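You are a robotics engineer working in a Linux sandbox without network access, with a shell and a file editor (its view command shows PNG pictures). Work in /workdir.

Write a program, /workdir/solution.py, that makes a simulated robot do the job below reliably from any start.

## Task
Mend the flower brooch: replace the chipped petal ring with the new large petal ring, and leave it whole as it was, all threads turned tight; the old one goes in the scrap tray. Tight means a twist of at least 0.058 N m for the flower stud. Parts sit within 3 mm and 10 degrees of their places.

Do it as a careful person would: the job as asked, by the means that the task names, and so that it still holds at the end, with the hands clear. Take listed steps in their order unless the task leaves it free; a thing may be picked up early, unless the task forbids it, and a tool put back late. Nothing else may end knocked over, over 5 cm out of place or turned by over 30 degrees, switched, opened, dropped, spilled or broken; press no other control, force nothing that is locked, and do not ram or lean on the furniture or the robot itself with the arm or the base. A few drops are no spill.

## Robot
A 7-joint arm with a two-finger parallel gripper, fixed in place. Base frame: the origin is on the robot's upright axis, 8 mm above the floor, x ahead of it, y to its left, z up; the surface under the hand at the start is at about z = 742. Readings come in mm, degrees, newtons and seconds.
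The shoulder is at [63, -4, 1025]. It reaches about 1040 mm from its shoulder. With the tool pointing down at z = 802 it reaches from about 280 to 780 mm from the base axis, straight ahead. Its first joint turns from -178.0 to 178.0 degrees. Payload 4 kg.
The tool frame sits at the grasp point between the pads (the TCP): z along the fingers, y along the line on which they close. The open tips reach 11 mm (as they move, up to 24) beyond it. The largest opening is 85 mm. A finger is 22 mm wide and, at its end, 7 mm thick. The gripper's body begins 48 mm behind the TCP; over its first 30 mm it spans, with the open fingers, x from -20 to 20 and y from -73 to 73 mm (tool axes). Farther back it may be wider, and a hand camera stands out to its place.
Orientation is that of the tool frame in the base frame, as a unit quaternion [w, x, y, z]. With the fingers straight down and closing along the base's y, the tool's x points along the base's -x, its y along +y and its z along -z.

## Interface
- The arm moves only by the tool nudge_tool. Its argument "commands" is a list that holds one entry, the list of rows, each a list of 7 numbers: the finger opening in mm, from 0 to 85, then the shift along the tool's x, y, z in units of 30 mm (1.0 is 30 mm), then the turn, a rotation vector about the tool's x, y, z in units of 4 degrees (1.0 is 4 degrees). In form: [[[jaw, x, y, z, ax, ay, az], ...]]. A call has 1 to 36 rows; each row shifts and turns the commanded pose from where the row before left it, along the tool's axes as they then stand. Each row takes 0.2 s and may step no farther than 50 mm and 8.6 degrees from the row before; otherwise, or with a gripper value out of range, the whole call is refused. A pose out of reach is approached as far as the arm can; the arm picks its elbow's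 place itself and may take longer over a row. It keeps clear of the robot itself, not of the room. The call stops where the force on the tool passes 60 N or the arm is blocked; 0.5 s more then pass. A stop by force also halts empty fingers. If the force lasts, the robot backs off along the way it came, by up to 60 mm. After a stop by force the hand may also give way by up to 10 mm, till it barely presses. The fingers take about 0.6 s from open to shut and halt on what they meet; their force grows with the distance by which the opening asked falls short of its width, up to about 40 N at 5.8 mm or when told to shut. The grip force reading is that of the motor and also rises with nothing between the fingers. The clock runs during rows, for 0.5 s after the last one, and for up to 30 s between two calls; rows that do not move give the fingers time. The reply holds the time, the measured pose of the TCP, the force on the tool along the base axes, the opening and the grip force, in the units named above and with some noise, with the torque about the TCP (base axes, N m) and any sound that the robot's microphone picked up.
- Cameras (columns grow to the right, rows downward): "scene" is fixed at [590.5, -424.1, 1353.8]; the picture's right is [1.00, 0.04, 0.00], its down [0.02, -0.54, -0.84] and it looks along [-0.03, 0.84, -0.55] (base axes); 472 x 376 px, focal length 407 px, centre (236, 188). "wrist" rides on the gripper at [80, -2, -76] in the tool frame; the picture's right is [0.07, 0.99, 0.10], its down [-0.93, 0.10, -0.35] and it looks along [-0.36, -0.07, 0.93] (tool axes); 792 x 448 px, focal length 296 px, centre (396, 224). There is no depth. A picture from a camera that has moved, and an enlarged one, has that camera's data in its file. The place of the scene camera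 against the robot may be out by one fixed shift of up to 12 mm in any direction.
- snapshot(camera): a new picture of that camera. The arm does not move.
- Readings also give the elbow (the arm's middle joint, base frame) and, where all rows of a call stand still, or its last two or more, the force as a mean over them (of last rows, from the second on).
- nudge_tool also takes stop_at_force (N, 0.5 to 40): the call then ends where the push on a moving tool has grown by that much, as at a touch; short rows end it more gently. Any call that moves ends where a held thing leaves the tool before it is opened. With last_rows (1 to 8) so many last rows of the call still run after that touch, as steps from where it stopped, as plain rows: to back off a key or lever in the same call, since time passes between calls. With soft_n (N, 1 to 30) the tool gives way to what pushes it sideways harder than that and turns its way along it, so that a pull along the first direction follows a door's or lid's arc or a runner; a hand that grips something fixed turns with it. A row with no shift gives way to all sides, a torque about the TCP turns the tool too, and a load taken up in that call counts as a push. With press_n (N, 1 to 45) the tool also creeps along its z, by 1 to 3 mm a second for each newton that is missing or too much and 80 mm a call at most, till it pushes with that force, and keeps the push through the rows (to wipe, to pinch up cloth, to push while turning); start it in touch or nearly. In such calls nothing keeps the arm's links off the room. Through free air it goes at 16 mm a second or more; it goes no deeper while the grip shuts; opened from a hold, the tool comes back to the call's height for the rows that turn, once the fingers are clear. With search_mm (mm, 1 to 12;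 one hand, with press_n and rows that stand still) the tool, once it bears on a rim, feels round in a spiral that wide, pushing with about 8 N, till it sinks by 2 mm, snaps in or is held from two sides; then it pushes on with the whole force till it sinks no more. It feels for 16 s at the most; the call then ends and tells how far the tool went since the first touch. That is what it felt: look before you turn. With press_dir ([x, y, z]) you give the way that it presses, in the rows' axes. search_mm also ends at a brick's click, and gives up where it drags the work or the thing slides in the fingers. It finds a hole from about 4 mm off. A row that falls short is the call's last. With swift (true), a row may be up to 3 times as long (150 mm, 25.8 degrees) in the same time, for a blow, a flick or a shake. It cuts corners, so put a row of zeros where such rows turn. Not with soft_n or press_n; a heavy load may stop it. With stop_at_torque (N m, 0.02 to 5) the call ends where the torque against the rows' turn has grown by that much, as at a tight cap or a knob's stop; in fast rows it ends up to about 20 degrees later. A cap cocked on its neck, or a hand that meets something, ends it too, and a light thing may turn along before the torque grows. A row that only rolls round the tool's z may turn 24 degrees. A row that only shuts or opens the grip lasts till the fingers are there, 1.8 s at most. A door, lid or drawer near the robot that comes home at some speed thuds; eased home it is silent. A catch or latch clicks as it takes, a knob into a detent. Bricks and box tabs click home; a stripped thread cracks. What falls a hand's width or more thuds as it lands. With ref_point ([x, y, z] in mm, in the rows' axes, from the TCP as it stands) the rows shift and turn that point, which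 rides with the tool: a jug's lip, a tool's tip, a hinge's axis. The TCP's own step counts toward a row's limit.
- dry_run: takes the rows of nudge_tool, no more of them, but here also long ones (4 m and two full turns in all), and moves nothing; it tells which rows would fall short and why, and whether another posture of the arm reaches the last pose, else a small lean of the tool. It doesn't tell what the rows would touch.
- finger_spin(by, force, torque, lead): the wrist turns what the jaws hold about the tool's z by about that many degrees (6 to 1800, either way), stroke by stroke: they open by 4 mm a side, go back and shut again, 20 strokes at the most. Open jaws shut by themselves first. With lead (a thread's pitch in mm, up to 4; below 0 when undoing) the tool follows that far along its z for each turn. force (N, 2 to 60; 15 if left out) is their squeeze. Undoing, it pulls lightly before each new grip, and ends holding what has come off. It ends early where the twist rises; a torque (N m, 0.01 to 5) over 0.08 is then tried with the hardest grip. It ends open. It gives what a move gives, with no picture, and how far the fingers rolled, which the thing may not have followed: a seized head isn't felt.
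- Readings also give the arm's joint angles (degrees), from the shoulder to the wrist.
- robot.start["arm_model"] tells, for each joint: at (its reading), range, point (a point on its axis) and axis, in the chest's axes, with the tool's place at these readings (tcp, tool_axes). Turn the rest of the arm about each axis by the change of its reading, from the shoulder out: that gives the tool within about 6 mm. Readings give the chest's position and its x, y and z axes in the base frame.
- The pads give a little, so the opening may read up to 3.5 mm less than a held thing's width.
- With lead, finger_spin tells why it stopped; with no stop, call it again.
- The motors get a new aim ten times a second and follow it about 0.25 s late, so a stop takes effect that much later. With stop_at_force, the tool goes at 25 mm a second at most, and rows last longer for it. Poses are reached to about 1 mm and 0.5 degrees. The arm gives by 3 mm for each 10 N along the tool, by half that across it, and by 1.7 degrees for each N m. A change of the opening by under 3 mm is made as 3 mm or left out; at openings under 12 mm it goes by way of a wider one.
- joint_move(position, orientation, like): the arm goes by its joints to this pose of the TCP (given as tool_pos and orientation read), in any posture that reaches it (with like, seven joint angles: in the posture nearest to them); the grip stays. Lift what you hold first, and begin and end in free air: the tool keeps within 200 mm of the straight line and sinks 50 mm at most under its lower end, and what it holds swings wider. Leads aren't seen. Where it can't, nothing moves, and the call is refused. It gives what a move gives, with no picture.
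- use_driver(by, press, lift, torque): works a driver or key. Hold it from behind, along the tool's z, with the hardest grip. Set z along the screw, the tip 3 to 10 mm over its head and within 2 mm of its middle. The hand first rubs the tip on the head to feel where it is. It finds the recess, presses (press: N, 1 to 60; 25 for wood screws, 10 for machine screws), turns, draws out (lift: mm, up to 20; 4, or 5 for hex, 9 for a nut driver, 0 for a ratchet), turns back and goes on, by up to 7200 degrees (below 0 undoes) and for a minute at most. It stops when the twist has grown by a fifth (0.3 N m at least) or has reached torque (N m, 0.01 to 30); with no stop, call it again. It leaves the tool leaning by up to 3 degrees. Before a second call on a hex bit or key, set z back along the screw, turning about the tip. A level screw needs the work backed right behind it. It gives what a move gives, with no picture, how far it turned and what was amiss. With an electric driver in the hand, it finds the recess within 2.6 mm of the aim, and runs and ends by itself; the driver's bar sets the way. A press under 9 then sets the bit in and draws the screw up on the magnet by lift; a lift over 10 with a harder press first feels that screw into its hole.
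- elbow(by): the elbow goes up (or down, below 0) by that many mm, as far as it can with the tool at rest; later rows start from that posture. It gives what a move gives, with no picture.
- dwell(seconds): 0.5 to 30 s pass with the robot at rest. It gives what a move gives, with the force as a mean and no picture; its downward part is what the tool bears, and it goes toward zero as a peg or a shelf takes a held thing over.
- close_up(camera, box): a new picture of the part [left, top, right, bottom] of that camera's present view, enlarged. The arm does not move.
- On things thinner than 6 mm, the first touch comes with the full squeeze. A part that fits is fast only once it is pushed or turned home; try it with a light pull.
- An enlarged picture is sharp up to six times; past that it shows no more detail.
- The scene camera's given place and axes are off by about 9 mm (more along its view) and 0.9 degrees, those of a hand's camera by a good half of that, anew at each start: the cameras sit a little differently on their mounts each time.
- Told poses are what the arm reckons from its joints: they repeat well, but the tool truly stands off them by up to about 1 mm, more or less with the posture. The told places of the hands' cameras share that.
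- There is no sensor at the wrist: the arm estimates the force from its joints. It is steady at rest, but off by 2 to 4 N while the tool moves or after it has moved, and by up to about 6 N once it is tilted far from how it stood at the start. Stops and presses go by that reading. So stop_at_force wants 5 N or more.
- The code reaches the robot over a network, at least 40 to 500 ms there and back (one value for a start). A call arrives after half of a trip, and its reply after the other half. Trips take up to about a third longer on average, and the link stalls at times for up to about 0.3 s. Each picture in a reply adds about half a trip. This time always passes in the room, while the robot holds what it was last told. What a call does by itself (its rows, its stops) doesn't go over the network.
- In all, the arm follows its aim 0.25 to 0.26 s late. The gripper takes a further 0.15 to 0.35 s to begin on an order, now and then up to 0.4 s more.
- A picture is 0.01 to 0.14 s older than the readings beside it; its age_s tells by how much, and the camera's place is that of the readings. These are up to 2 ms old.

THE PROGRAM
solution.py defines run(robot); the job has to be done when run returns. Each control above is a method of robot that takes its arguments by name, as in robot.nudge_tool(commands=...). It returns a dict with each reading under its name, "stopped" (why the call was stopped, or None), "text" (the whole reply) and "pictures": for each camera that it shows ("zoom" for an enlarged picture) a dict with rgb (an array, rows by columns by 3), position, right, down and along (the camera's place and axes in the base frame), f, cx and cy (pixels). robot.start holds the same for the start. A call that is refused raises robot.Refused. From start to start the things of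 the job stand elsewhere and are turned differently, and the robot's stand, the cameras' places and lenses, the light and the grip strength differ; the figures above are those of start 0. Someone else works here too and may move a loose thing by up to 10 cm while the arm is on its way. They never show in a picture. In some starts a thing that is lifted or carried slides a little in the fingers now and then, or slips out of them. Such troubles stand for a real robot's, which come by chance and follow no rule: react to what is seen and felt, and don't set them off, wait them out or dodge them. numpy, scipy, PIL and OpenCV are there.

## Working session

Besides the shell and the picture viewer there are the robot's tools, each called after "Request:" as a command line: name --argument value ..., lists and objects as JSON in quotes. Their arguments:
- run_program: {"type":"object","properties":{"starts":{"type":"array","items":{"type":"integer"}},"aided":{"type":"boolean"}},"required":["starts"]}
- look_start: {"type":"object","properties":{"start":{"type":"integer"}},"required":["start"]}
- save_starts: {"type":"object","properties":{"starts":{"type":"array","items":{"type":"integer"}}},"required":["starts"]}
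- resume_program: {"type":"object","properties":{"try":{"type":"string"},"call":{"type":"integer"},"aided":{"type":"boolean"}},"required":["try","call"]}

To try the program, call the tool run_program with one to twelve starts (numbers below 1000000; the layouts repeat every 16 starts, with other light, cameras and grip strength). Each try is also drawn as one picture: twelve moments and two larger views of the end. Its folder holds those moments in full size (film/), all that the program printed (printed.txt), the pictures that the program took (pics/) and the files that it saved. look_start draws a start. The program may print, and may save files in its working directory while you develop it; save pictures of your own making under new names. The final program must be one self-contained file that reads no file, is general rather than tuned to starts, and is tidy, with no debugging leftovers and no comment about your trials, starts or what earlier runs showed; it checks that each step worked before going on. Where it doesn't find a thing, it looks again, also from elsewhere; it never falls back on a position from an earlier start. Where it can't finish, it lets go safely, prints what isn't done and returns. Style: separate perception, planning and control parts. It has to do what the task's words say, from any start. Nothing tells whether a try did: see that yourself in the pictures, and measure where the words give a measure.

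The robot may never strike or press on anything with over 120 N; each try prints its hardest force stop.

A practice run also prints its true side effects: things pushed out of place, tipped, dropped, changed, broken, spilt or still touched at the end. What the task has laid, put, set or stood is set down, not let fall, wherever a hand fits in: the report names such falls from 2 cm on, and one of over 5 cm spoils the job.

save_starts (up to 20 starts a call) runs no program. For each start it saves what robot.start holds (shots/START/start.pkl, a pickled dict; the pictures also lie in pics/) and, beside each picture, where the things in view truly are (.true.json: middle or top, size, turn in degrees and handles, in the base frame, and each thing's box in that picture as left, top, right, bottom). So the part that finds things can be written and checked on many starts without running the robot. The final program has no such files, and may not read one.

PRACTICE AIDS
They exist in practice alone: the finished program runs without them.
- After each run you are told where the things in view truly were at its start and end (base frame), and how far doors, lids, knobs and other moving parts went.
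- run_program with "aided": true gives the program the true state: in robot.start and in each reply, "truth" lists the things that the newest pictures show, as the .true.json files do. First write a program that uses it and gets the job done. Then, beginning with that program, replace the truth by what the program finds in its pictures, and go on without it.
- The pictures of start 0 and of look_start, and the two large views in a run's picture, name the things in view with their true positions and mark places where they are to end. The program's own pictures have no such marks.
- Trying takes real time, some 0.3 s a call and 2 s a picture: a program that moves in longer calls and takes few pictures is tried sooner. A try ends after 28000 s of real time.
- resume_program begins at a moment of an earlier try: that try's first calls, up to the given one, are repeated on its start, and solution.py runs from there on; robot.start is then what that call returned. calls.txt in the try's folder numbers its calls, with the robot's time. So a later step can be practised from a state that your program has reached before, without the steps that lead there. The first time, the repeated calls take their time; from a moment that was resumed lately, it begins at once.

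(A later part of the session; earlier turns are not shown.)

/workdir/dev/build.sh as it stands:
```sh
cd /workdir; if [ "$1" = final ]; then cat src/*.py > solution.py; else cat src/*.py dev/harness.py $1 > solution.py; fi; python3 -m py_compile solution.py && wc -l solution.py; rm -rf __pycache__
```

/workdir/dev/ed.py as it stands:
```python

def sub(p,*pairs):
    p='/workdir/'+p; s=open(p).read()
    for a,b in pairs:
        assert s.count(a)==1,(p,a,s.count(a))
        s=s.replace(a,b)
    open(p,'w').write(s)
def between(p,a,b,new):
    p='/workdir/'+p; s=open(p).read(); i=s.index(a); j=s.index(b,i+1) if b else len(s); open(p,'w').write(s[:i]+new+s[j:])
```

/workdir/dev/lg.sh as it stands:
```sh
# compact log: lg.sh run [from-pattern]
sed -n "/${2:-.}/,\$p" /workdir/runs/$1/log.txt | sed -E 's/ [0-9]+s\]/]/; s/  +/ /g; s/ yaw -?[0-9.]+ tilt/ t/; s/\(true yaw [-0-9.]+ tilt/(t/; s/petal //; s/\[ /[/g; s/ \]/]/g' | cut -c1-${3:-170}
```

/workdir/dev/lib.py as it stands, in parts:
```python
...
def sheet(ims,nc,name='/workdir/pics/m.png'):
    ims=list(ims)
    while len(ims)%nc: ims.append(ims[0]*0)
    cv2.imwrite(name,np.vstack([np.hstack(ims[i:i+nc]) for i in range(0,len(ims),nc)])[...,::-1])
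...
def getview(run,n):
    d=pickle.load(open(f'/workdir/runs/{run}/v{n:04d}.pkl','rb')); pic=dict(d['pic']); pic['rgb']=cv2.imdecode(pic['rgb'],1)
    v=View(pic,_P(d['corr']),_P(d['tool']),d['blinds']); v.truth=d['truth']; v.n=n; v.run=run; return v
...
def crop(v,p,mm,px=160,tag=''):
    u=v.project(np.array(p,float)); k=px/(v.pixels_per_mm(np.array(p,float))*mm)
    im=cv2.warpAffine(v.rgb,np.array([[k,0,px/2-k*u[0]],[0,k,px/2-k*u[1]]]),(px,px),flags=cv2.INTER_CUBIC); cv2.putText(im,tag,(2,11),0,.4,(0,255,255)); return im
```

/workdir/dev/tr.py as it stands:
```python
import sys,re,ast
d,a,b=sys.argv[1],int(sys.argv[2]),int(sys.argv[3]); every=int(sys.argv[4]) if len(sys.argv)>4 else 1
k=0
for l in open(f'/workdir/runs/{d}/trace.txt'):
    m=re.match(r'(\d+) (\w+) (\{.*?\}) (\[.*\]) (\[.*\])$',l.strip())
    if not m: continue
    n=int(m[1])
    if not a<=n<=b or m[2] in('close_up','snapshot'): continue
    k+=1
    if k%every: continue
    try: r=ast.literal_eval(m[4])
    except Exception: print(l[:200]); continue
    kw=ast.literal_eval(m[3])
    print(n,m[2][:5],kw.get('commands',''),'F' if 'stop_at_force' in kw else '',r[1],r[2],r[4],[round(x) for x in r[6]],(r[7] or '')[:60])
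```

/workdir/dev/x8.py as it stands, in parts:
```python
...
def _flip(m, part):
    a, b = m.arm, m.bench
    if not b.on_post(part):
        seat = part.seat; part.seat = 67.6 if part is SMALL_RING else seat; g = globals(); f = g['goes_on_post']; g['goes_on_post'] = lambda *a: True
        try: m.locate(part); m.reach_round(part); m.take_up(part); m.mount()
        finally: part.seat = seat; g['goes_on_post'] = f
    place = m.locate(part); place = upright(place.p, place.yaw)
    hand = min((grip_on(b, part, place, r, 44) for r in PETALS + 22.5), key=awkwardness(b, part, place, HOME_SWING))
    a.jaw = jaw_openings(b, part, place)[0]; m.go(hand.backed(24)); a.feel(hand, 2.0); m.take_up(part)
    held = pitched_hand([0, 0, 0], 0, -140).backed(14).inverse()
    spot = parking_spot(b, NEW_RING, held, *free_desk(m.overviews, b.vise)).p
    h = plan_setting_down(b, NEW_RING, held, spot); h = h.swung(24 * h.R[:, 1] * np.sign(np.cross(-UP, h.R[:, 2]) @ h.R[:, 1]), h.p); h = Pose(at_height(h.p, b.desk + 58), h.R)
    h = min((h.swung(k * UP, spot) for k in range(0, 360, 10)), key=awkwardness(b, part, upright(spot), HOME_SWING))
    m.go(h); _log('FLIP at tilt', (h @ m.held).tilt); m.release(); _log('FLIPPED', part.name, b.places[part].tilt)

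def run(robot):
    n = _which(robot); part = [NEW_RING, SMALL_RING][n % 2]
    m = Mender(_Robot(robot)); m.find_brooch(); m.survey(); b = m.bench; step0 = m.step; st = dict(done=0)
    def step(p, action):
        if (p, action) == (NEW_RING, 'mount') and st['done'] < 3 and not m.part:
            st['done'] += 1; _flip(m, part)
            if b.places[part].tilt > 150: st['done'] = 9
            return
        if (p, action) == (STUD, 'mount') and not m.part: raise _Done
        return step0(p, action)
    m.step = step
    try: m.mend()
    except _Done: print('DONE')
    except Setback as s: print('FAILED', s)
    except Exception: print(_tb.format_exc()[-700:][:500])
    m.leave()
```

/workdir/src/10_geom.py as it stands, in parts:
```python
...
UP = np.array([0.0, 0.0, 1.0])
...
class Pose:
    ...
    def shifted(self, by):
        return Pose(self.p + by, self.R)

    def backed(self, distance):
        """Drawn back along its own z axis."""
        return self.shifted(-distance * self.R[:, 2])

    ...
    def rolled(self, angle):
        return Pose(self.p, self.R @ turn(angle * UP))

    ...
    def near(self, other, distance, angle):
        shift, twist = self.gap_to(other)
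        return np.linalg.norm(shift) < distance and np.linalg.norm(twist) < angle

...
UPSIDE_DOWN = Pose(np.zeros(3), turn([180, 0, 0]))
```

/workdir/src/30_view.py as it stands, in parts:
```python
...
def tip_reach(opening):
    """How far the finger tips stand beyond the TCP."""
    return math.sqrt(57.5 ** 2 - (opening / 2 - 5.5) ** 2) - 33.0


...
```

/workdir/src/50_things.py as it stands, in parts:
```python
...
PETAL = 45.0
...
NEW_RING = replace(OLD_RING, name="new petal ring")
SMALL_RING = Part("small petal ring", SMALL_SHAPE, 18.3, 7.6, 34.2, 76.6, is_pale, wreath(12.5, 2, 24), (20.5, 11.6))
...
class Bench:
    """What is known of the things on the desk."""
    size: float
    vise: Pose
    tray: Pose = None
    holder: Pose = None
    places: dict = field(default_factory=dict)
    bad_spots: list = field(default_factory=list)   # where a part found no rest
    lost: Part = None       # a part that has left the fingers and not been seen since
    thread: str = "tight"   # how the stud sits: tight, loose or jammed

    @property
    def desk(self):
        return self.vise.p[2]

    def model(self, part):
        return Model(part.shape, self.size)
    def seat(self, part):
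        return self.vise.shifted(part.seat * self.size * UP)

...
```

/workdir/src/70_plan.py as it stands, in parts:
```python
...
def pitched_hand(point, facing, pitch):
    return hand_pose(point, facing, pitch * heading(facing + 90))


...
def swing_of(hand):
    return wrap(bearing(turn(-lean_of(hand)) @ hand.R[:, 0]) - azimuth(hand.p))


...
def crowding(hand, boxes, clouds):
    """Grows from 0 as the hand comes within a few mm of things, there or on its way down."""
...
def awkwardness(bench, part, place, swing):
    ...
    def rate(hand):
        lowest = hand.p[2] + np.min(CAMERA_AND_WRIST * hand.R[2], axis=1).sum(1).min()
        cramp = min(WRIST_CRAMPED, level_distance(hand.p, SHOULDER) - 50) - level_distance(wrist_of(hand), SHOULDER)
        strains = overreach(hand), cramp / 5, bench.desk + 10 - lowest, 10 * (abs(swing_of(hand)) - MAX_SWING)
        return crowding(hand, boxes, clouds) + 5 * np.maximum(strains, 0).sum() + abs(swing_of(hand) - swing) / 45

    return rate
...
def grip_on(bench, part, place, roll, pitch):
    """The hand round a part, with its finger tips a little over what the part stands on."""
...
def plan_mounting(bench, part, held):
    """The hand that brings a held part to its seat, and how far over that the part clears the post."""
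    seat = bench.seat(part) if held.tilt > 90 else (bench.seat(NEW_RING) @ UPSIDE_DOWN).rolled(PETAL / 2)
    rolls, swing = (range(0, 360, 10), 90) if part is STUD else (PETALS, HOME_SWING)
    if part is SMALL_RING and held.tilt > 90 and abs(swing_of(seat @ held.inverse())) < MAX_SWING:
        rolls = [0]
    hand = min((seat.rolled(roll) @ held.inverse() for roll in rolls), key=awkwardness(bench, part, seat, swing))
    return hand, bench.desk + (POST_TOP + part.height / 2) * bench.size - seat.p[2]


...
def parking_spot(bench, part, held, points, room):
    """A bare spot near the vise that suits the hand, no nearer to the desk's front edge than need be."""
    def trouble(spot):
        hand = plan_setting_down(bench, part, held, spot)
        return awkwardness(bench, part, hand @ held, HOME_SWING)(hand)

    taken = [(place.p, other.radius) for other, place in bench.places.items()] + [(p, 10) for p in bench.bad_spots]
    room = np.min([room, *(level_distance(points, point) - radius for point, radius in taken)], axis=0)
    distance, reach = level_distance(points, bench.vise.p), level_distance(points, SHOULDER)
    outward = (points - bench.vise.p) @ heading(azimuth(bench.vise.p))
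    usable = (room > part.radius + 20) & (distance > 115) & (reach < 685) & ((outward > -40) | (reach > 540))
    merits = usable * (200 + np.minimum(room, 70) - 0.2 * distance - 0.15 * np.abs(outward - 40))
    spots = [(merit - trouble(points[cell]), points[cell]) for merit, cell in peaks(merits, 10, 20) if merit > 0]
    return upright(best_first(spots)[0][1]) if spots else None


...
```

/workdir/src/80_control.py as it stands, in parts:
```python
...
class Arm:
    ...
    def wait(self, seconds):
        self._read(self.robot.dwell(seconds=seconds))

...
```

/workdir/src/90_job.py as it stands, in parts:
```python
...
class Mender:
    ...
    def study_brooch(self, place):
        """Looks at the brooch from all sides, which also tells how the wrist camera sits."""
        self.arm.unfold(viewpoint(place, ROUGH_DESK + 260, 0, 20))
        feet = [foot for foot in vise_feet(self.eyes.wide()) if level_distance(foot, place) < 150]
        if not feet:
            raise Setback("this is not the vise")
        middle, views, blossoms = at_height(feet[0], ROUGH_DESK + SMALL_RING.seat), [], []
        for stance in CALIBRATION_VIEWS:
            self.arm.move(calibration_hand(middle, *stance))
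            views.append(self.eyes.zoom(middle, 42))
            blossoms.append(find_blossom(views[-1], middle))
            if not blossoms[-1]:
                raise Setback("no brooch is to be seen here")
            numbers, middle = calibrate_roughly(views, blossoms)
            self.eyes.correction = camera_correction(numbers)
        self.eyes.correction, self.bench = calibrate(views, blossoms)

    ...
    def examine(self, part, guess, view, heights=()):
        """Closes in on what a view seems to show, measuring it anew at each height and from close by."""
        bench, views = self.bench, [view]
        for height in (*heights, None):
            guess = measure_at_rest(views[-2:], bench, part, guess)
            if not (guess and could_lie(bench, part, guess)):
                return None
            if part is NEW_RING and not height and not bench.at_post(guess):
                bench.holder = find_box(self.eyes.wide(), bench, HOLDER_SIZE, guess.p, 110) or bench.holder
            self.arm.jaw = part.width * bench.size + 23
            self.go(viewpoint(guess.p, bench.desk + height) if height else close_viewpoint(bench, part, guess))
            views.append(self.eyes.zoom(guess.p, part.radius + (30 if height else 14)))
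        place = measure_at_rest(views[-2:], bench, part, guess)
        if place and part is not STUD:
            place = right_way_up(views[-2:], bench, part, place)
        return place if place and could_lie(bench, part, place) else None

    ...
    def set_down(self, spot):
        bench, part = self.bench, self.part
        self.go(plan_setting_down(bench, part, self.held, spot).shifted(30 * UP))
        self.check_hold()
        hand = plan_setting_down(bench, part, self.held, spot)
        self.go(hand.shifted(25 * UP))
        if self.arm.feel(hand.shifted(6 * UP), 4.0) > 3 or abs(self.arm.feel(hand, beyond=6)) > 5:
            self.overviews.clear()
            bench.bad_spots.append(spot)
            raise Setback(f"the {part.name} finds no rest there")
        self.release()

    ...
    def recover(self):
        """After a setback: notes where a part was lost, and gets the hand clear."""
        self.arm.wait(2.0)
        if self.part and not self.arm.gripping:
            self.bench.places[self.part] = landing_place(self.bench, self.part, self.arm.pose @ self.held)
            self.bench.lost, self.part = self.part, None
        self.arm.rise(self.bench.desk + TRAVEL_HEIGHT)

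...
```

Request:
run_program --starts '[0,3,4,13]' --aided true

```text
start 0: the program ran to its end; ended at 830 s after 327 calls; force stops 0; side effects: none; picture: runs/036_start0/film.png
truly, at the start (base frame, mm): brooch vise middle [583.0, 286.0, 785.0], turned -34.0 degrees; large petal ring middle [731.0, 163.0, 758.0], turned -21.0 degrees; small petal ring middle [583.0, 286.0, 818.0], turned -34.0 degrees; flower stud middle [583.0, 286.0, 830.0], turned -179.0 degrees; chipped petal ring middle [583.0, 286.0, 810.0], turned -34.0 degrees; brooch scrap top [389.0, 403.0, 746.0], turned -59.0 degrees; scrap tray middle [389.0, 403.0, 753.0], turned -59.0 degrees; petal holder middle [716.0, 182.0, 750.0], turned -21.0 degrees
truly, at the end (base frame, mm): brooch vise middle [583.0, 286.0, 785.0], turned -34.0 degrees; large petal ring middle [583.0, 286.0, 810.0], turned -169.0 degrees; small petal ring middle [583.0, 285.0, 818.0], turned -34.0 degrees; flower stud middle [563.0, 409.0, 750.0], turned 168.0 degrees; chipped petal ring middle [389.0, 402.0, 751.0], turned 98.0 degrees; brooch scrap top [389.0, 403.0, 746.0], turned -59.0 degrees; petal holder middle [716.0, 182.0, 750.0], turned -21.0 degrees; scrap tray middle [389.0, 403.0, 753.0], turned -59.0 degrees; leaflet middle [927.0, 444.0, 937.0], turned -46.0 degrees; label printer power button middle [749.0, 641.0, 830.0], slid to -0.0 (shut 0.0, open 2.0)
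truly, parts that move: label printer power button slides from 0 (shut) to 2 (open) mm: -0 at the start, -0 to -0 on the way, -0 at the end; label printer lid turns from 0 (shut) to 100 (open) degrees: -0 at the start, -0 to -0 on the way, -0 at the end; label printer print button slides from 0 (shut) to 2 (open) mm: -0 at the start, -0 to -0 on the way, -0 at the end; code scanner power button slides from 0 (shut) to 2 (open) mm: -0 at the start, -0 to -0 on the way, -0 at the end; earring drawer slides from 0 (shut) to 392 (open) mm: 0 at the start, 0 to 0 on the way, 0 at the end; seal embosser handle turns from 0 (shut) to 18 (open) degrees: -0 at the start, -0 to -0 on the way, -0 at the end
DONE

start 3: the program ran to its end; ended at 858 s after 424 calls; force stops 0; side effects: none; picture: runs/036_start3/film.png
truly, at the start (base frame, mm): brooch vise middle [551.0, 179.0, 796.0], turned -81.0 degrees; large petal ring middle [659.0, 94.0, 758.0], turned -36.0 degrees; small petal ring middle [551.0, 179.0, 828.0], turned -81.0 degrees; flower stud middle [551.0, 179.0, 840.0], turned -81.0 degrees; chipped petal ring middle [551.0, 179.0, 821.0], turned -81.0 degrees; brooch scrap top [487.0, 373.0, 757.0], turned -31.0 degrees; petal holder middle [760.0, 62.0, 761.0], turned -40.0 degrees; scrap tray middle [487.0, 373.0, 764.0], turned -31.0 degrees
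truly, at the end (base frame, mm): brooch vise middle [551.0, 179.0, 796.0], turned -81.0 degrees; large petal ring middle [551.0, 179.0, 821.0], turned -36.0 degrees; small petal ring middle [551.0, 178.0, 828.0], turned -81.0 degrees; flower stud middle [593.0, 297.0, 761.0], turned 111.0 degrees; chipped petal ring middle [489.0, 370.0, 762.0], turned 83.0 degrees; brooch scrap top [487.0, 373.0, 757.0], turned -31.0 degrees; scrap tray middle [487.0, 373.0, 764.0], turned -31.0 degrees; petal holder middle [760.0, 62.0, 761.0], turned -40.0 degrees; leaflet middle [935.0, 293.0, 948.0], turned -54.0 degrees; label printer print button middle [848.0, 470.0, 841.0], slid to -0.0 (shut 0.0, open 2.0)
truly, parts that move: label printer print button slides from 0 (shut) to 2 (open) mm: -0 at the start, -0 to -0 on the way, -0 at the end; label printer power button slides from 0 (shut) to 2 (open) mm: -0 at the start, -0 to -0 on the way, -0 at the end; label printer lid turns from 0 (shut) to 100 (open) degrees: -0 at the start, -0 to -0 on the way, -0 at the end
Trying again: the small petal ring is not in the fingers.
Trying again: the small petal ring is not in the fingers.
Trying again: the small petal ring is not in the fingers.
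DONE

start 4: the program ran to its end; ended at 793 s after 341 calls; force stops 0; side effects: none; picture: runs/036_start4/film.png
truly, at the start (base frame, mm): brooch vise middle [511.0, 437.0, 795.0], turned -91.0 degrees; large petal ring middle [647.0, 244.0, 768.0], turned -29.0 degrees; small petal ring middle [511.0, 437.0, 828.0], turned -91.0 degrees; flower stud middle [511.0, 437.0, 840.0], turned -91.0 degrees; chipped petal ring middle [511.0, 437.0, 820.0], turned -91.0 degrees; brooch scrap top [331.0, 502.0, 755.0], turned -55.0 degrees; petal holder middle [646.0, 258.0, 760.0], turned -35.0 degrees; scrap tray middle [331.0, 502.0, 762.0], turned -55.0 degrees
truly, at the end (base frame, mm): brooch vise middle [511.0, 437.0, 795.0], turned -91.0 degrees; large petal ring middle [511.0, 437.0, 820.0], turned 45.0 degrees; small petal ring middle [511.0, 436.0, 828.0], turned -90.0 degrees; flower stud middle [455.0, 553.0, 760.0], turned 127.0 degrees; chipped petal ring middle [333.0, 504.0, 761.0], turned 47.0 degrees; brooch scrap top [331.0, 502.0, 755.0], turned -55.0 degrees; scrap tray middle [331.0, 502.0, 762.0], turned -55.0 degrees; petal holder middle [646.0, 258.0, 760.0], turned -35.0 degrees; label printer print button middle [702.0, 721.0, 839.0], slid to -0.0 (shut 0.0, open 2.0); leaflet middle [851.0, 596.0, 946.0], turned -39.0 degrees; label printer power button middle [649.0, 764.0, 839.0], slid to -0.0 (shut 0.0, open 2.0); label printer middle [687.0, 756.0, 794.0], turned -39.0 degrees; label printer lid middle [722.0, 800.0, 849.0], turned to -0.0 degrees (shut 0.0, open 100.0)
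truly, parts that move: label printer print button slides from 0 (shut) to 2 (open) mm: -0 at the start, -0 to -0 on the way, -0 at the end; label printer power button slides from 0 (shut) to 2 (open) mm: -0 at the start, -0 to -0 on the way, -0 at the end; label printer lid turns from 0 (shut) to 100 (open) degrees: -0 at the start, -0 to -0 on the way, -0 at the end; code scanner power button slides from 0 (shut) to 2 (open) mm: -0 at the start, -0 to -0 on the way, -0 at the end
DONE

start 13: the program ran to its end; ended at 813 s after 353 calls; force stops 0; side effects: none; picture: runs/036_start13/film.png
truly, at the start (base frame, mm): brooch vise middle [612.0, 333.0, 798.0], turned -18.0 degrees; large petal ring middle [676.0, 132.0, 769.0], turned -8.0 degrees; small petal ring middle [612.0, 333.0, 831.0], turned -18.0 degrees; flower stud middle [612.0, 333.0, 844.0], turned -18.0 degrees; chipped petal ring middle [612.0, 333.0, 824.0], turned -18.0 degrees; brooch scrap top [437.0, 470.0, 757.0], turned -26.0 degrees
truly, at the end (base frame, mm): brooch vise middle [612.0, 333.0, 798.0], turned -18.0 degrees; large petal ring middle [612.0, 333.0, 824.0], turned 72.0 degrees; small petal ring middle [612.0, 333.0, 832.0], turned 117.0 degrees; flower stud middle [572.0, 453.0, 762.0], turned 102.0 degrees; chipped petal ring middle [438.0, 470.0, 763.0], turned 98.0 degrees; brooch scrap top [437.0, 470.0, 757.0], turned -26.0 degrees; petal holder middle [704.0, 181.0, 762.0], turned -74.0 degrees; scrap tray middle [437.0, 470.0, 764.0], turned -26.0 degrees; leaflet middle [960.0, 406.0, 948.0], turned -52.0 degrees; label printer power button middle [801.0, 616.0, 841.0], slid to -0.0 (shut 0.0, open 2.0); label printer middle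 [837.0, 600.0, 796.0], turned -52.0 degrees; label printer lid middle [881.0, 634.0, 851.0], turned to -0.0 degrees (shut 0.0, open 100.0)
truly, parts that move: label printer power button slides from 0 (shut) to 2 (open) mm: -0 at the start, -0 to -0 on the way, -0 at the end; label printer lid turns from 0 (shut) to 100 (open) degrees: -0 at the start, -0 to -0 on the way, -0 at the end; code scanner power button slides from 0 (shut) to 2 (open) mm: -0 at the start, -0 to -0 on the way, -0 at the end; label printer print button slides from 0 (shut) to 2 (open) mm: -0 at the start, -0 to -0 on the way, -0 at the end; seal embosser handle turns from 0 (shut) to 18 (open) degrees: -0 at the start, -0 to -0 on the way, -0 at the end
Trying again: a part slipped from the fingers.
Trying again: something is in the way at the small petal ring.
DONE
```

```bash
cd /workdir && grep -h "FLIP" runs/036_*/log.txt | cut -c1-70; f() { sh dev/lg.sh $1 'FLIPPED.* 1[5-9][0-9]\.' 140 | grep -v "vise\|still\|meas [a-z]* \[[0-9]*\] .*[0-9]\] ERR" | sed -E 's/ yaw -?[0-9.]+ \(/(/' | head -$2; }; f 036_start0 19; echo; f 036_start3 42; echo; f 036_start13 36
```

```text
[182 535s] FLIP at tilt 127.64125872981131
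[191 574s] FLIPPED new petal ring 179.08533794798313
[255 637s] FLIP at tilt 128.06958781997318
[275 696s] FLIPPED small petal ring 0.31540587481309734
[181 500s] FLIP at tilt 127.37408212963119
[203 564s] FLIPPED new petal ring 179.60912717569389
[191] FLIPPED new ring 179.08533794798313
[198] meas new [194, 198] [494.4 497.8 747.7] t 179.5 [0.77, 0.84] ERR [0.4 -0.2 -0.3](t 180)
[207] feel 5 -> -0.9 calls 1 F [-0.8, 0.7, 1.6]
[207] TAKE_UP new ring
[210] meas new [210] [493.7 501.8 778.3] t 179.7 [0.76] HELD [-26.7 0.2 17.1] tilt 173.8 w 28.8 ERR [0.7 -0.2 -0.7](t 180)
[210] MOUNT
[217] meas new [217] [583.1 285.7 850.4] t 179.0 [0.74] HELD [-26.9 0.1 17.1] tilt 173.1 w 28.8 ERR [0.1 0.7 -0.6](t 180)
[222] feel 5 -> -3.2 calls 1 F [-0.9, -0.7, 1.6]
[230] meas new [227, 230] [583. 285.4 808.1] t 179.7 [0.91, 0.81] ERR [0. 0.4 0.1](t 180)
[236] meas new [233, 236] [583.1 285.3 808.5] t 179.7 [0.9, 0.81] ERR [0.1 0.3 0.5](t 180)
[243] TAKE_UP new ring
[246] meas new [246] [584.5 284.6 841.7] t 177.6 [0.61] HELD [-3.8 0.6 13.9] tilt 142.6 w 49.6 ERR [0.5 -0.4 0.7](t 180)
[246] SET_DOWN [523.1 475.6 742.4]
[250] meas new [250] [523.4 475.4 797.1] t 82.9 [0.69] HELD [-3.8 0.3 14.3] tilt 142.9 w 49.6 ERR [-0.6 0.4 -0.9](t 80)
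[253] feel 6 -> -2.5 calls 1 F [1.6, -0.1, 1.5]
[258] meas new [258] None None TRUE [504.0, 497.0, 748.0] t 0
[262] meas new [258, 262] [504.4 496.9 747.1] t 0.6 [0.74, 0.75] ERR [0.4 -0.1 -0.9](t 0)
[269] meas new [265, 269] [504.4 496.9 747.2] t 0.6 [0.74, 0.75] ERR [0.4 -0.1 -0.8](t 0)
[274] TAKE_UP new ring
```

```bash
cd /workdir && g() { grep -B5 -A3 "Trying" runs/$1/log.txt | sed -E 's/ [0-9]+s\]/]/; s/  +/ /g; s/ yaw -?[0-9.]+ tilt/ t/; s/yaw -?[0-9.]+ \(true yaw [-0-9.]+ tilt/(t/; s/petal //' | cut -c1-150 | head -$2; }; g 036_start3 30; g 036_start13 20
```

```text
[168] feel 5 -> -1.0 calls 1 F [-0.8, 0.0, 1.7]
[171] meas small [171] [550.1 178.6 819.4] t 0.2 [0.81] ERR [ 0.1 -0.4 0.4] (t 0)
[174] meas small [174] [550. 178.2 819.4] t 0.5 [0.86] ERR [ 0. -0.8 0.4] (t 0)
[177] meas small [174, 177] [550. 178.1 819.9] t 0.2 [0.85, 0.81] ERR [ 0. -0.9 0.9] (t 0)
[181] TAKE_UP small ring
[183] >> Trying again: the small ring is not in the fingers.
[183] RECOVER
[187] meas small [187] [550.1 179.3 819.9] t 0.2 [0.86] ERR [ 0.1 -0.7 0.9] (t 0)
[190] meas small [187, 190] [550.2 179.3 819.6] t 0.2 [0.86, 0.83] ERR [ 0.2 -0.7 0.6] (t 0)
--
[245] feel 5 -> -0.5 calls 1 F [0.5, 0.4, -0.2]
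[248] meas small [248] [550.1 178.4 819.3] t 0.3 [0.81] ERR [0.1 0.4 0.3] (t 0)
[251] meas small [251] [550.2 178.3 819.4] t 0.6 [0.87] ERR [0.2 0.3 0.4] (t 0)
[254] meas small [251, 254] [550.2 178.3 819.2] t 0.3 [0.87, 0.81] ERR [0.2 0.3 0.2] (t 0)
[258] TAKE_UP small ring
[260] >> Trying again: the small ring is not in the fingers.
[260] RECOVER
[264] meas small [264] [550.6 178.6 819.6] t 0.5 [0.87] ERR [-0.4 -0.4 0.6] (t 0)
[267] meas small [264, 267] [550.7 178.4 820.3] t 0.6 [0.87, 0.83] ERR [-0.3 -0.6 1.3] (t 0)
--
[318] feel 5 -> -1.2 calls 1 F [-0.5, 0.8, 0.0]
[321] meas small [321] [550.1 178.5 819.5] t 0.3 [0.81] ERR [ 0.1 -0.5 0.5] (t 0)
[324] meas small [324] [550. 178. 819.4] t 0.6 [0.86] ERR [-0. -1. 0.4] (t 0)
[327] meas small [324, 327] [550.1 177.9 819.9] t 0.3 [0.86, 0.82] ERR [ 0.1 -1.1 0.9] (t 0)
[331] TAKE_UP small ring
[333] >> Trying again: the small ring is not in the fingers.
[333] RECOVER
[337] meas small [337] [550.4 179.1 819.6] t 0.1 [0.86] ERR [-0.6 -0.9 0.6] (t 0)
[340] meas small [337, 340] [550.4 179. 820. ] t 0.4 [0.86, 0.83] ERR [-0.6 -1. 1. ] (t 0)
[160] meas small [160] [612. 333. 821.9] t 0.4 [0.85] ERR [ 0. -0. -0.1] (t 0)
[163] meas small [163] [612. 332.5 822.1] t 0.4 [0.87] ERR [ 0. -0.5 0.1] (t 0)
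[166] meas small [163, 166] [612. 332.5 822.3] t 0.1 [0.87, 0.84] ERR [ 0. -0.5 0.3] (t 0)
[171] TAKE_UP small ring
[172] ! nudge_tool stopped in row 2: the held thing left the tool; the commanded pose is now the measured one []
[172] >> Trying again: a part slipped from the fingers.
[172] RECOVER
[177] meas small [177] [612.2 332.8 822.2] t 0.1 [0.87] ERR [ 0.2 -0.2 0.2] (t 0)
[180] meas small [177, 180] [612.3 332.8 822.3] t 0.3 [0.87, 0.85] ERR [ 0.3 -0.2 0.3] (t 0)
--
[275] meas small [272, 275] [630.2 165.1 757.7] t 0.3 [0.95, 0.94] ERR [ 0.2 -0.9 0.7] (t 0)
[275] FLIPPED small ring 0.31540587481309734
[278] meas small [278] [630.4 165.3 758. ] t 0.4 [0.93] ERR [ 0.4 -0.7 1. ] (t 0)
[281] meas small [278, 281] [630.3 165.3 757.5] t 0.2 [0.93, 0.95] ERR [ 0.3 -0.7 0.5] (t 0)
[287] feel 0 -> 5.9 calls 2 F [-0.4, -0.1, 1.8]
[287] >> Trying again: something is in the way at the small ring.
[287] RECOVER
[291] meas new [291] [677.3 131.5 769.5] t 8.8 [0.86] ERR [ 0.3 -0.5 0.5] (t 8)
[292] box holder 292 [704. 179. 753.] t 0.0 ERR [ 0. -2. -9.] (t 0)
```

```bash
cd /workdir && python3 dev/tr.py 036_start3 180 183; python3 dev/tr.py 036_start13 170 172; python3 dev/tr.py 036_start13 249 253;  python3 dev/tr.py 036_start13 283 288; cat > dev/t25.py <<'E'
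exec(open('/workdir/dev/lib.py').read())
v=getview('036_start3',177); v2=getview('036_start13',253); v3=getview('036_start0',246); v4=getview('036_start0',236)
sheet([cv2.resize(x.rgb,(400,300)) if 0 else crop(x,p,70,330) for x,p in ((v,v.truth['small petal ring']['centre']),(v2,v2.truth['small petal ring']['centre']),(v4,v4.truth['large petal ring']['centre']),(v3,v3.truth['large petal ring']['centre']))],4)
E
python3 dev/t25.py
```

```text
180 nudge (3, 46.476632917792806)  [541.7, 144.8, 858.9] [0.4, -0.5, 1.3] 46.5 [-8, 40, 0, 108, -65, 50, -43] 
181 nudge (12, 46.476632917792806) F [545.6, 160.7, 842.2] [-0.5, -2.2, 0.6] 46.5 [-7, 42, -1, 108, -67, 48, -42] 
182 nudge (2, 29.476632917792806)  [545.7, 160.1, 842.4] [-0.2, -2.1, 2.0] 30.0 [-7, 42, -1, 108, -67, 48, -42] 
183 nudge (12, 29.476632917792806)  [545.4, 160.3, 873.7] [-0.6, -0.9, -1.4] 29.7 [-6, 38, 0, 108, -64, 50, -47] 
170 nudge (3, 47.99973615819196)  [577.5, 329.3, 861.2] [-3.1, 0.9, -0.9] 47.5 [44, 40, -2, 108, 96, 29, 51] 
171 nudge (12, 47.99973615819196) F [594.4, 330.7, 843.9] [-3.3, 0.6, 0.4] 47.5 [43, 43, -2, 106, 99, 28, 50] 
172 nudge (2, 30.999736158191958)  [592.5, 332.9, 845.7] [-1.6, -0.5, -0.7] 30.8 [43, 42, -2, 106, 99, 28, 49] stopped in row 2: the held thing left the tool; the commande
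249 nudge (2, 30.999736158191958)  [594.7, 331.4, 844.4] [-3.8, 2.6, -0.3] 34.4 [44, 42, 0, 106, 100, 27, 48] 
250 nudge (12, 30.999736158191958)  [595.2, 330.9, 875.6] [-3.6, 0.4, -1.7] 34.4 [44, 39, -1, 105, 92, 27, 58] 
252 nudge (2, 30.999736158191958)  [595.1, 330.9, 892.2] [-3.6, 1.0, -2.4] 34.4 [43, 37, -2, 104, 87, 27, 63] 
253 nudge (36, 30.999736158191958)  [575.0, 247.2, 893.1] [-3.2, 0.8, -1.8] 34.4 [69, 55, 20, 98, 71, 60, -94] 
283 nudge (2, 47.99973615819196)  [630.2, 164.7, 798.6] [-1.3, 0.8, 0.4] 48.4 [8, 54, -16, 71, 15, 57, -95] 
284 nudge (2, 47.99973615819196)  [630.5, 165.2, 796.3] [-0.4, -0.5, -0.4] 48.4 [8, 54, -16, 71, 15, 57, -95] 
285 nudge (2, 47.99973615819196)  [630.7, 165.1, 794.1] [-1.7, 0.7, -0.7] 48.4 [8, 54, -16, 71, 15, 57, -95] 
286 nudge (8, 47.99973615819196) F [631.6, 165.3, 784.3] [-1.7, -0.1, 2.2] 48.4 [8, 55, -15, 71, 15, 56, -95] stopped in row 8: the force on the tool changed by as much a
287 nudge (4, 47.99973615819196) F [630.8, 165.3, 784.0] [-0.4, -0.1, 1.8] 48.4 [8, 54, -15, 72, 15, 55, -95] stopped in row 4: the force on the tool changed by as much a
288 dwell   [631.0, 165.3, 784.2] [-1.3, -0.4, -1.6] 48.4 [9, 55, -15, 72, 15, 56, -95] Traceback (most recent call last):
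  File "/workdir/dev/t25.py", line 2, in <module>
    v=getview('036_start3',177); v2=getview('036_start13',253); v3=getview('036_start0',246); v4=getview('036_start0',236)
                                    ~~~~~~~^^^^^^^^^^^^^^^^^^^
  File "<string>", line 19, in getview
FileNotFoundError: [Errno 2] No such file or directory: '/workdir/runs/036_start13/v0253.pkl'
```

View /workdir/pics/m.png

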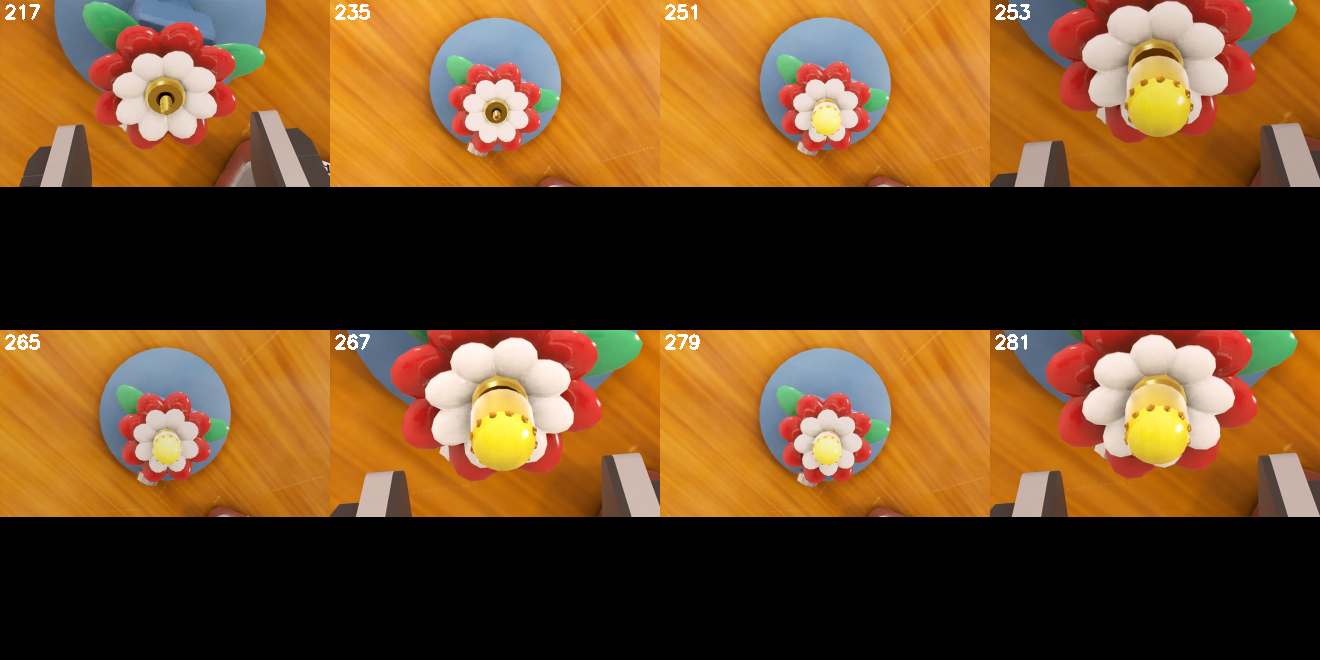

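```bash
cd /workdir && python3 - <<'E'
exec(open('dev/ed.py').read())
sub('src/50_things.py',("    bad_spots: list = field(default_factory=list)   # where a part found no rest\n","    mishaps: list = field(default_factory=list)   # poses of the hand at which a step failed\n"))
sub('src/70_plan.py',("[(p, 10) for p in bench.bad_spots]","[(hand.p, 10) for hand in bench.mishaps]"),
 ("""        return crowding(hand, boxes, clouds) + 5 * np.maximum(strains, 0).sum() + abs(swing_of(hand) - swing) / 45
""","""        dislike = abs(swing_of(hand) - swing) / 45 + 12 * sum(hand.near(failed, 40, 25) for failed in bench.mishaps)
        return crowding(hand, boxes, clouds) + 5 * np.maximum(strains, 0).sum() + dislike
"""),
 ("    seat = bench.seat(part) if held.tilt > 90 else (bench.seat(NEW_RING) @ UPSIDE_DOWN).rolled(PETAL / 2)","    seat = bench.seat(part) if held.tilt > 90 else bench.seat(NEW_RING) @ UPSIDE_DOWN.shifted(-2 * UP).rolled(PETAL / 2)"))
sub('src/90_job.py',("            bench.bad_spots.append(spot)\n",""),("        self.arm.wait(2.0)\n","        self.arm.wait(2.0)\n        self.bench.mishaps.append(self.arm.pose)\n"),
 ("HOLDER_SIZE, guess.p, 110)","HOLDER_SIZE, guess.p, 150)"))
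sub('dev/x8.py',("grip_on(b, part, place, r, 44)","(place @ pitched_hand(2.5 * UP, r, 44)).backed(tip_reach(part.width) - 5)"),("[NEW_RING, SMALL_RING][n % 2]","SMALL_RING"))
E
sh dev/build.sh dev/x8.py
```

```text
1814 solution.py
```

Request:
run_program --starts '[3,13,5,10]' --aided true

```text
start 3: the program ran to its end; ended at 948 s after 394 calls; force stops 0; side effects: none; picture: runs/037_start3/film.png
truly, at the start (base frame, mm): brooch vise middle [551.0, 179.0, 796.0], turned -81.0 degrees; large petal ring middle [659.0, 94.0, 758.0], turned -36.0 degrees; small petal ring middle [551.0, 179.0, 828.0], turned -81.0 degrees; flower stud middle [551.0, 179.0, 840.0], turned -81.0 degrees; chipped petal ring middle [551.0, 179.0, 821.0], turned -81.0 degrees; brooch scrap top [487.0, 373.0, 757.0], turned -31.0 degrees; petal holder middle [760.0, 62.0, 761.0], turned -40.0 degrees; scrap tray middle [487.0, 373.0, 764.0], turned -31.0 degrees
truly, at the end (base frame, mm): brooch vise middle [551.0, 179.0, 796.0], turned -81.0 degrees; large petal ring middle [551.0, 179.0, 821.0], turned -36.0 degrees; small petal ring middle [550.0, 178.0, 828.0], turned -81.0 degrees; flower stud middle [590.0, 298.0, 761.0], turned 122.0 degrees; chipped petal ring middle [487.0, 373.0, 762.0], turned 82.0 degrees; brooch scrap top [487.0, 373.0, 757.0], turned -31.0 degrees; scrap tray middle [487.0, 373.0, 764.0], turned -31.0 degrees; petal holder middle [760.0, 62.0, 761.0], turned -40.0 degrees; leaflet middle [935.0, 293.0, 948.0], turned -54.0 degrees; label printer print button middle [848.0, 470.0, 841.0], slid to -0.0 (shut 0.0, open 2.0)
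truly, parts that move: label printer print button slides from 0 (shut) to 2 (open) mm: -0 at the start, -0 to -0 on the way, -0 at the end; label printer power button slides from 0 (shut) to 2 (open) mm: -0 at the start, -0 to -0 on the way, -0 at the end; label printer lid turns from 0 (shut) to 100 (open) degrees: -0 at the start, -0 to -0 on the way, -0 at the end
Trying again: the small petal ring cannot be made out in the fingers.
Trying again: the small petal ring cannot be made out in the fingers.
Trying again: the small petal ring cannot be made out in the fingers.
DONE

start 13: the program ran to its end; ended at 888 s after 369 calls; force stops 0; side effects: none; picture: runs/037_start13/film.png
truly, at the start (base frame, mm): brooch vise middle [612.0, 333.0, 798.0], turned -18.0 degrees; large petal ring middle [676.0, 132.0, 769.0], turned -8.0 degrees; small petal ring middle [612.0, 333.0, 831.0], turned -18.0 degrees; flower stud middle [612.0, 333.0, 844.0], turned -18.0 degrees; chipped petal ring middle [612.0, 333.0, 824.0], turned -18.0 degrees; brooch scrap top [437.0, 470.0, 757.0], turned -26.0 degrees
truly, at the end (base frame, mm): brooch vise middle [612.0, 333.0, 798.0], turned -18.0 degrees; large petal ring middle [611.0, 333.0, 824.0], turned 27.0 degrees; small petal ring middle [612.0, 333.0, 832.0], turned 162.0 degrees; flower stud middle [573.0, 453.0, 762.0], turned 162.0 degrees; chipped petal ring middle [438.0, 470.0, 763.0], turned 97.0 degrees; brooch scrap top [437.0, 470.0, 757.0], turned -26.0 degrees; petal holder middle [703.0, 181.0, 762.0], turned -74.0 degrees; scrap tray middle [437.0, 470.0, 764.0], turned -26.0 degrees; label printer print button middle [843.0, 563.0, 841.0], slid to -0.0 (shut 0.0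, open 2.0); leaflet middle [960.0, 406.0, 948.0], turned -52.0 degrees; label printer power button middle [801.0, 616.0, 841.0], slid to -0.0 (shut 0.0, open 2.0); label printer middle [837.0, 600.0, 796.0], turned -52.0 degrees; label printer lid middle [881.0, 634.0, 851.0], turned to -0.0 degrees (shut 0.0, open 100.0)
truly, parts that move: label printer power button slides from 0 (shut) to 2 (open) mm: -0 at the start, -0 to -0 on the way, -0 at the end; label printer lid turns from 0 (shut) to 100 (open) degrees: -0 at the start, -0 to -0 on the way, -0 at the end; code scanner power button slides from 0 (shut) to 2 (open) mm: -0 at the start, -0 to -0 on the way, -0 at the end; label printer print button slides from 0 (shut) to 2 (open) mm: -0 at the start, -0 to -0 on the way, -0 at the end; seal embosser handle turns from 0 (shut) to 18 (open) degrees: -0 at the start, -0 to -0 on the way, -0 at the end
Trying again: the small petal ring cannot be made out in the fingers.
Trying again: the small petal ring cannot be made out in the fingers.
DONE

start 5: the program ran to its end; ended at 1278 s after 515 calls; force stops 0; side effects: none; picture: runs/037_start5/film.png
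truly, at the start (base frame, mm): brooch vise middle [536.0, 334.0, 797.0], turned -7.0 degrees; large petal ring middle [721.0, 127.0, 769.0], turned -86.0 degrees; small petal ring middle [536.0, 334.0, 830.0], turned -7.0 degrees; flower stud middle [536.0, 334.0, 841.0], turned -7.0 degrees; chipped petal ring middle [536.0, 334.0, 822.0], turned -7.0 degrees; brooch scrap top [497.0, 531.0, 757.0], turned -55.0 degrees; petal holder middle [733.0, 157.0, 762.0], turned -53.0 degrees
truly, at the end (base frame, mm): brooch vise middle [536.0, 334.0, 797.0], turned -7.0 degrees; large petal ring middle [536.0, 334.0, 822.0], turned -97.0 degrees; small petal ring middle [536.0, 334.0, 830.0], turned 128.0 degrees; flower stud middle [638.0, 258.0, 762.0], turned -22.0 degrees; chipped petal ring middle [498.0, 533.0, 763.0], turned 68.0 degrees; brooch scrap top [497.0, 531.0, 757.0], turned -55.0 degrees; scrap tray middle [497.0, 531.0, 764.0], turned -55.0 degrees; petal holder middle [733.0, 157.0, 762.0], turned -53.0 degrees
truly, parts that move: label printer power button slides from 0 (shut) to 2 (open) mm: -0 at the start, -0 to -0 on the way, -0 at the end; code scanner power button slides from 0 (shut) to 2 (open) mm: -0 at the start, -0 to -0 on the way, -0 at the end; seal embosser handle turns from 0 (shut) to 18 (open) degrees: -0 at the start, -0 to -0 on the way, -0 at the end; label printer lid turns from 0 (shut) to 100 (open) degrees: -0 at the start, -0 to -0 on the way, -0 at the end
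Trying again: a part slipped from the fingers.
DONE

start 10: the program ran to its end; ended at 776 s after 327 calls; force stops 0; side effects: none; picture: runs/037_start10/film.png
truly, at the start (base frame, mm): brooch vise middle [557.0, 324.0, 797.0], turned -4.0 degrees; large petal ring middle [649.0, 152.0, 769.0], turned -137.0 degrees; small petal ring middle [557.0, 324.0, 830.0], turned -4.0 degrees; flower stud middle [557.0, 324.0, 842.0], turned -164.0 degrees; chipped petal ring middle [557.0, 324.0, 822.0], turned -4.0 degrees; brooch scrap top [387.0, 395.0, 757.0], turned -82.0 degrees; petal holder middle [624.0, 167.0, 762.0], turned -61.0 degrees
truly, at the end (base frame, mm): brooch vise middle [557.0, 324.0, 797.0], turned -4.0 degrees; large petal ring middle [557.0, 324.0, 822.0], turned -94.0 degrees; small petal ring middle [557.0, 323.0, 830.0], turned 41.0 degrees; flower stud middle [527.0, 444.0, 762.0], turned -62.0 degrees; chipped petal ring middle [386.0, 396.0, 763.0], turned 48.0 degrees; brooch scrap top [387.0, 395.0, 757.0], turned -82.0 degrees; petal holder middle [622.0, 158.0, 762.0], turned -62.0 degrees; scrap tray middle [387.0, 395.0, 764.0], turned -82.0 degrees; label printer print button middle [770.0, 558.0, 841.0], slid to -0.0 (shut 0.0, open 2.0); leaflet middle [898.0, 416.0, 948.0], turned -51.0 degrees; label printer power button middle [727.0, 611.0, 841.0], slid to -0.0 (shut 0.0, open 2.0); label printer middle [763.0, 595.0, 796.0], turned -51.0 degrees; label printer lid middle [806.0, 630.0, 851.0], turned to -0.0 degrees (shut 0.0, open 100.0); label roll middle [804.0, 629.0, 797.0], turned -141.0 degrees
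truly, parts that move: label printer power button slides from 0 (shut) to 2 (open) mm: -0 at the start, -0 to -0 on the way, -0 at the end; label printer lid turns from 0 (shut) to 100 (open) degrees: -0 at the start, -0 to -0 on the way, -0 at the end; code scanner power button slides from 0 (shut) to 2 (open) mm: -0 at the start, -0 to -0 on the way, -0 at the end; label printer print button slides from 0 (shut) to 2 (open) mm: -0 at the start, -0 to -0 on the way, -0 at the end
Trying again: a part slipped from the fingers.
Trying again: the small petal ring cannot be made out in the fingers.
DONE
```

```bash
cd /workdir && grep "FLIP" runs/037_*/log.txt | cut -c1-90; cat > dev/fl.sh <<'E'
sh /workdir/dev/lg.sh $1 "$2" 140 | grep -v "vise\|still\|meas [a-z]* \[[0-9]*\] .*[0-9]\] ERR" | sed -E 's/ yaw -?[0-9.]+ \(/(/' | head -$3
E
for s in 3 13; do sh dev/fl.sh 037_start$s 'FLIPPED.* 1[5-9][0-9]\.' 26; echo; done
```

```text
runs/037_start10/log.txt:[172 470s] FLIP at tilt 127.6690640603892
runs/037_start10/log.txt:[195 535s] FLIPPED small petal ring 179.69500975842723
runs/037_start13/log.txt:[299 772s] FLIP at tilt 127.05282352545387
runs/037_start13/log.txt:[307 797s] FLIPPED small petal ring 0.09165754243487689
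runs/037_start5/log.txt:[246 694s] FLIP at tilt 127.13184042606757
runs/037_start5/log.txt:[298 837s] FLIPPED small petal ring 0.5731954578171838
runs/037_start5/log.txt:[346 934s] FLIP at tilt 126.9985004698733
runs/037_start5/log.txt:[354 958s] FLIPPED small petal ring 0.41695437696787735
runs/037_start5/log.txt:[402 1053s] FLIP at tilt 127.80742505610765
runs/037_start5/log.txt:[430 1125s] FLIPPED small petal ring 179.87694896079353
```

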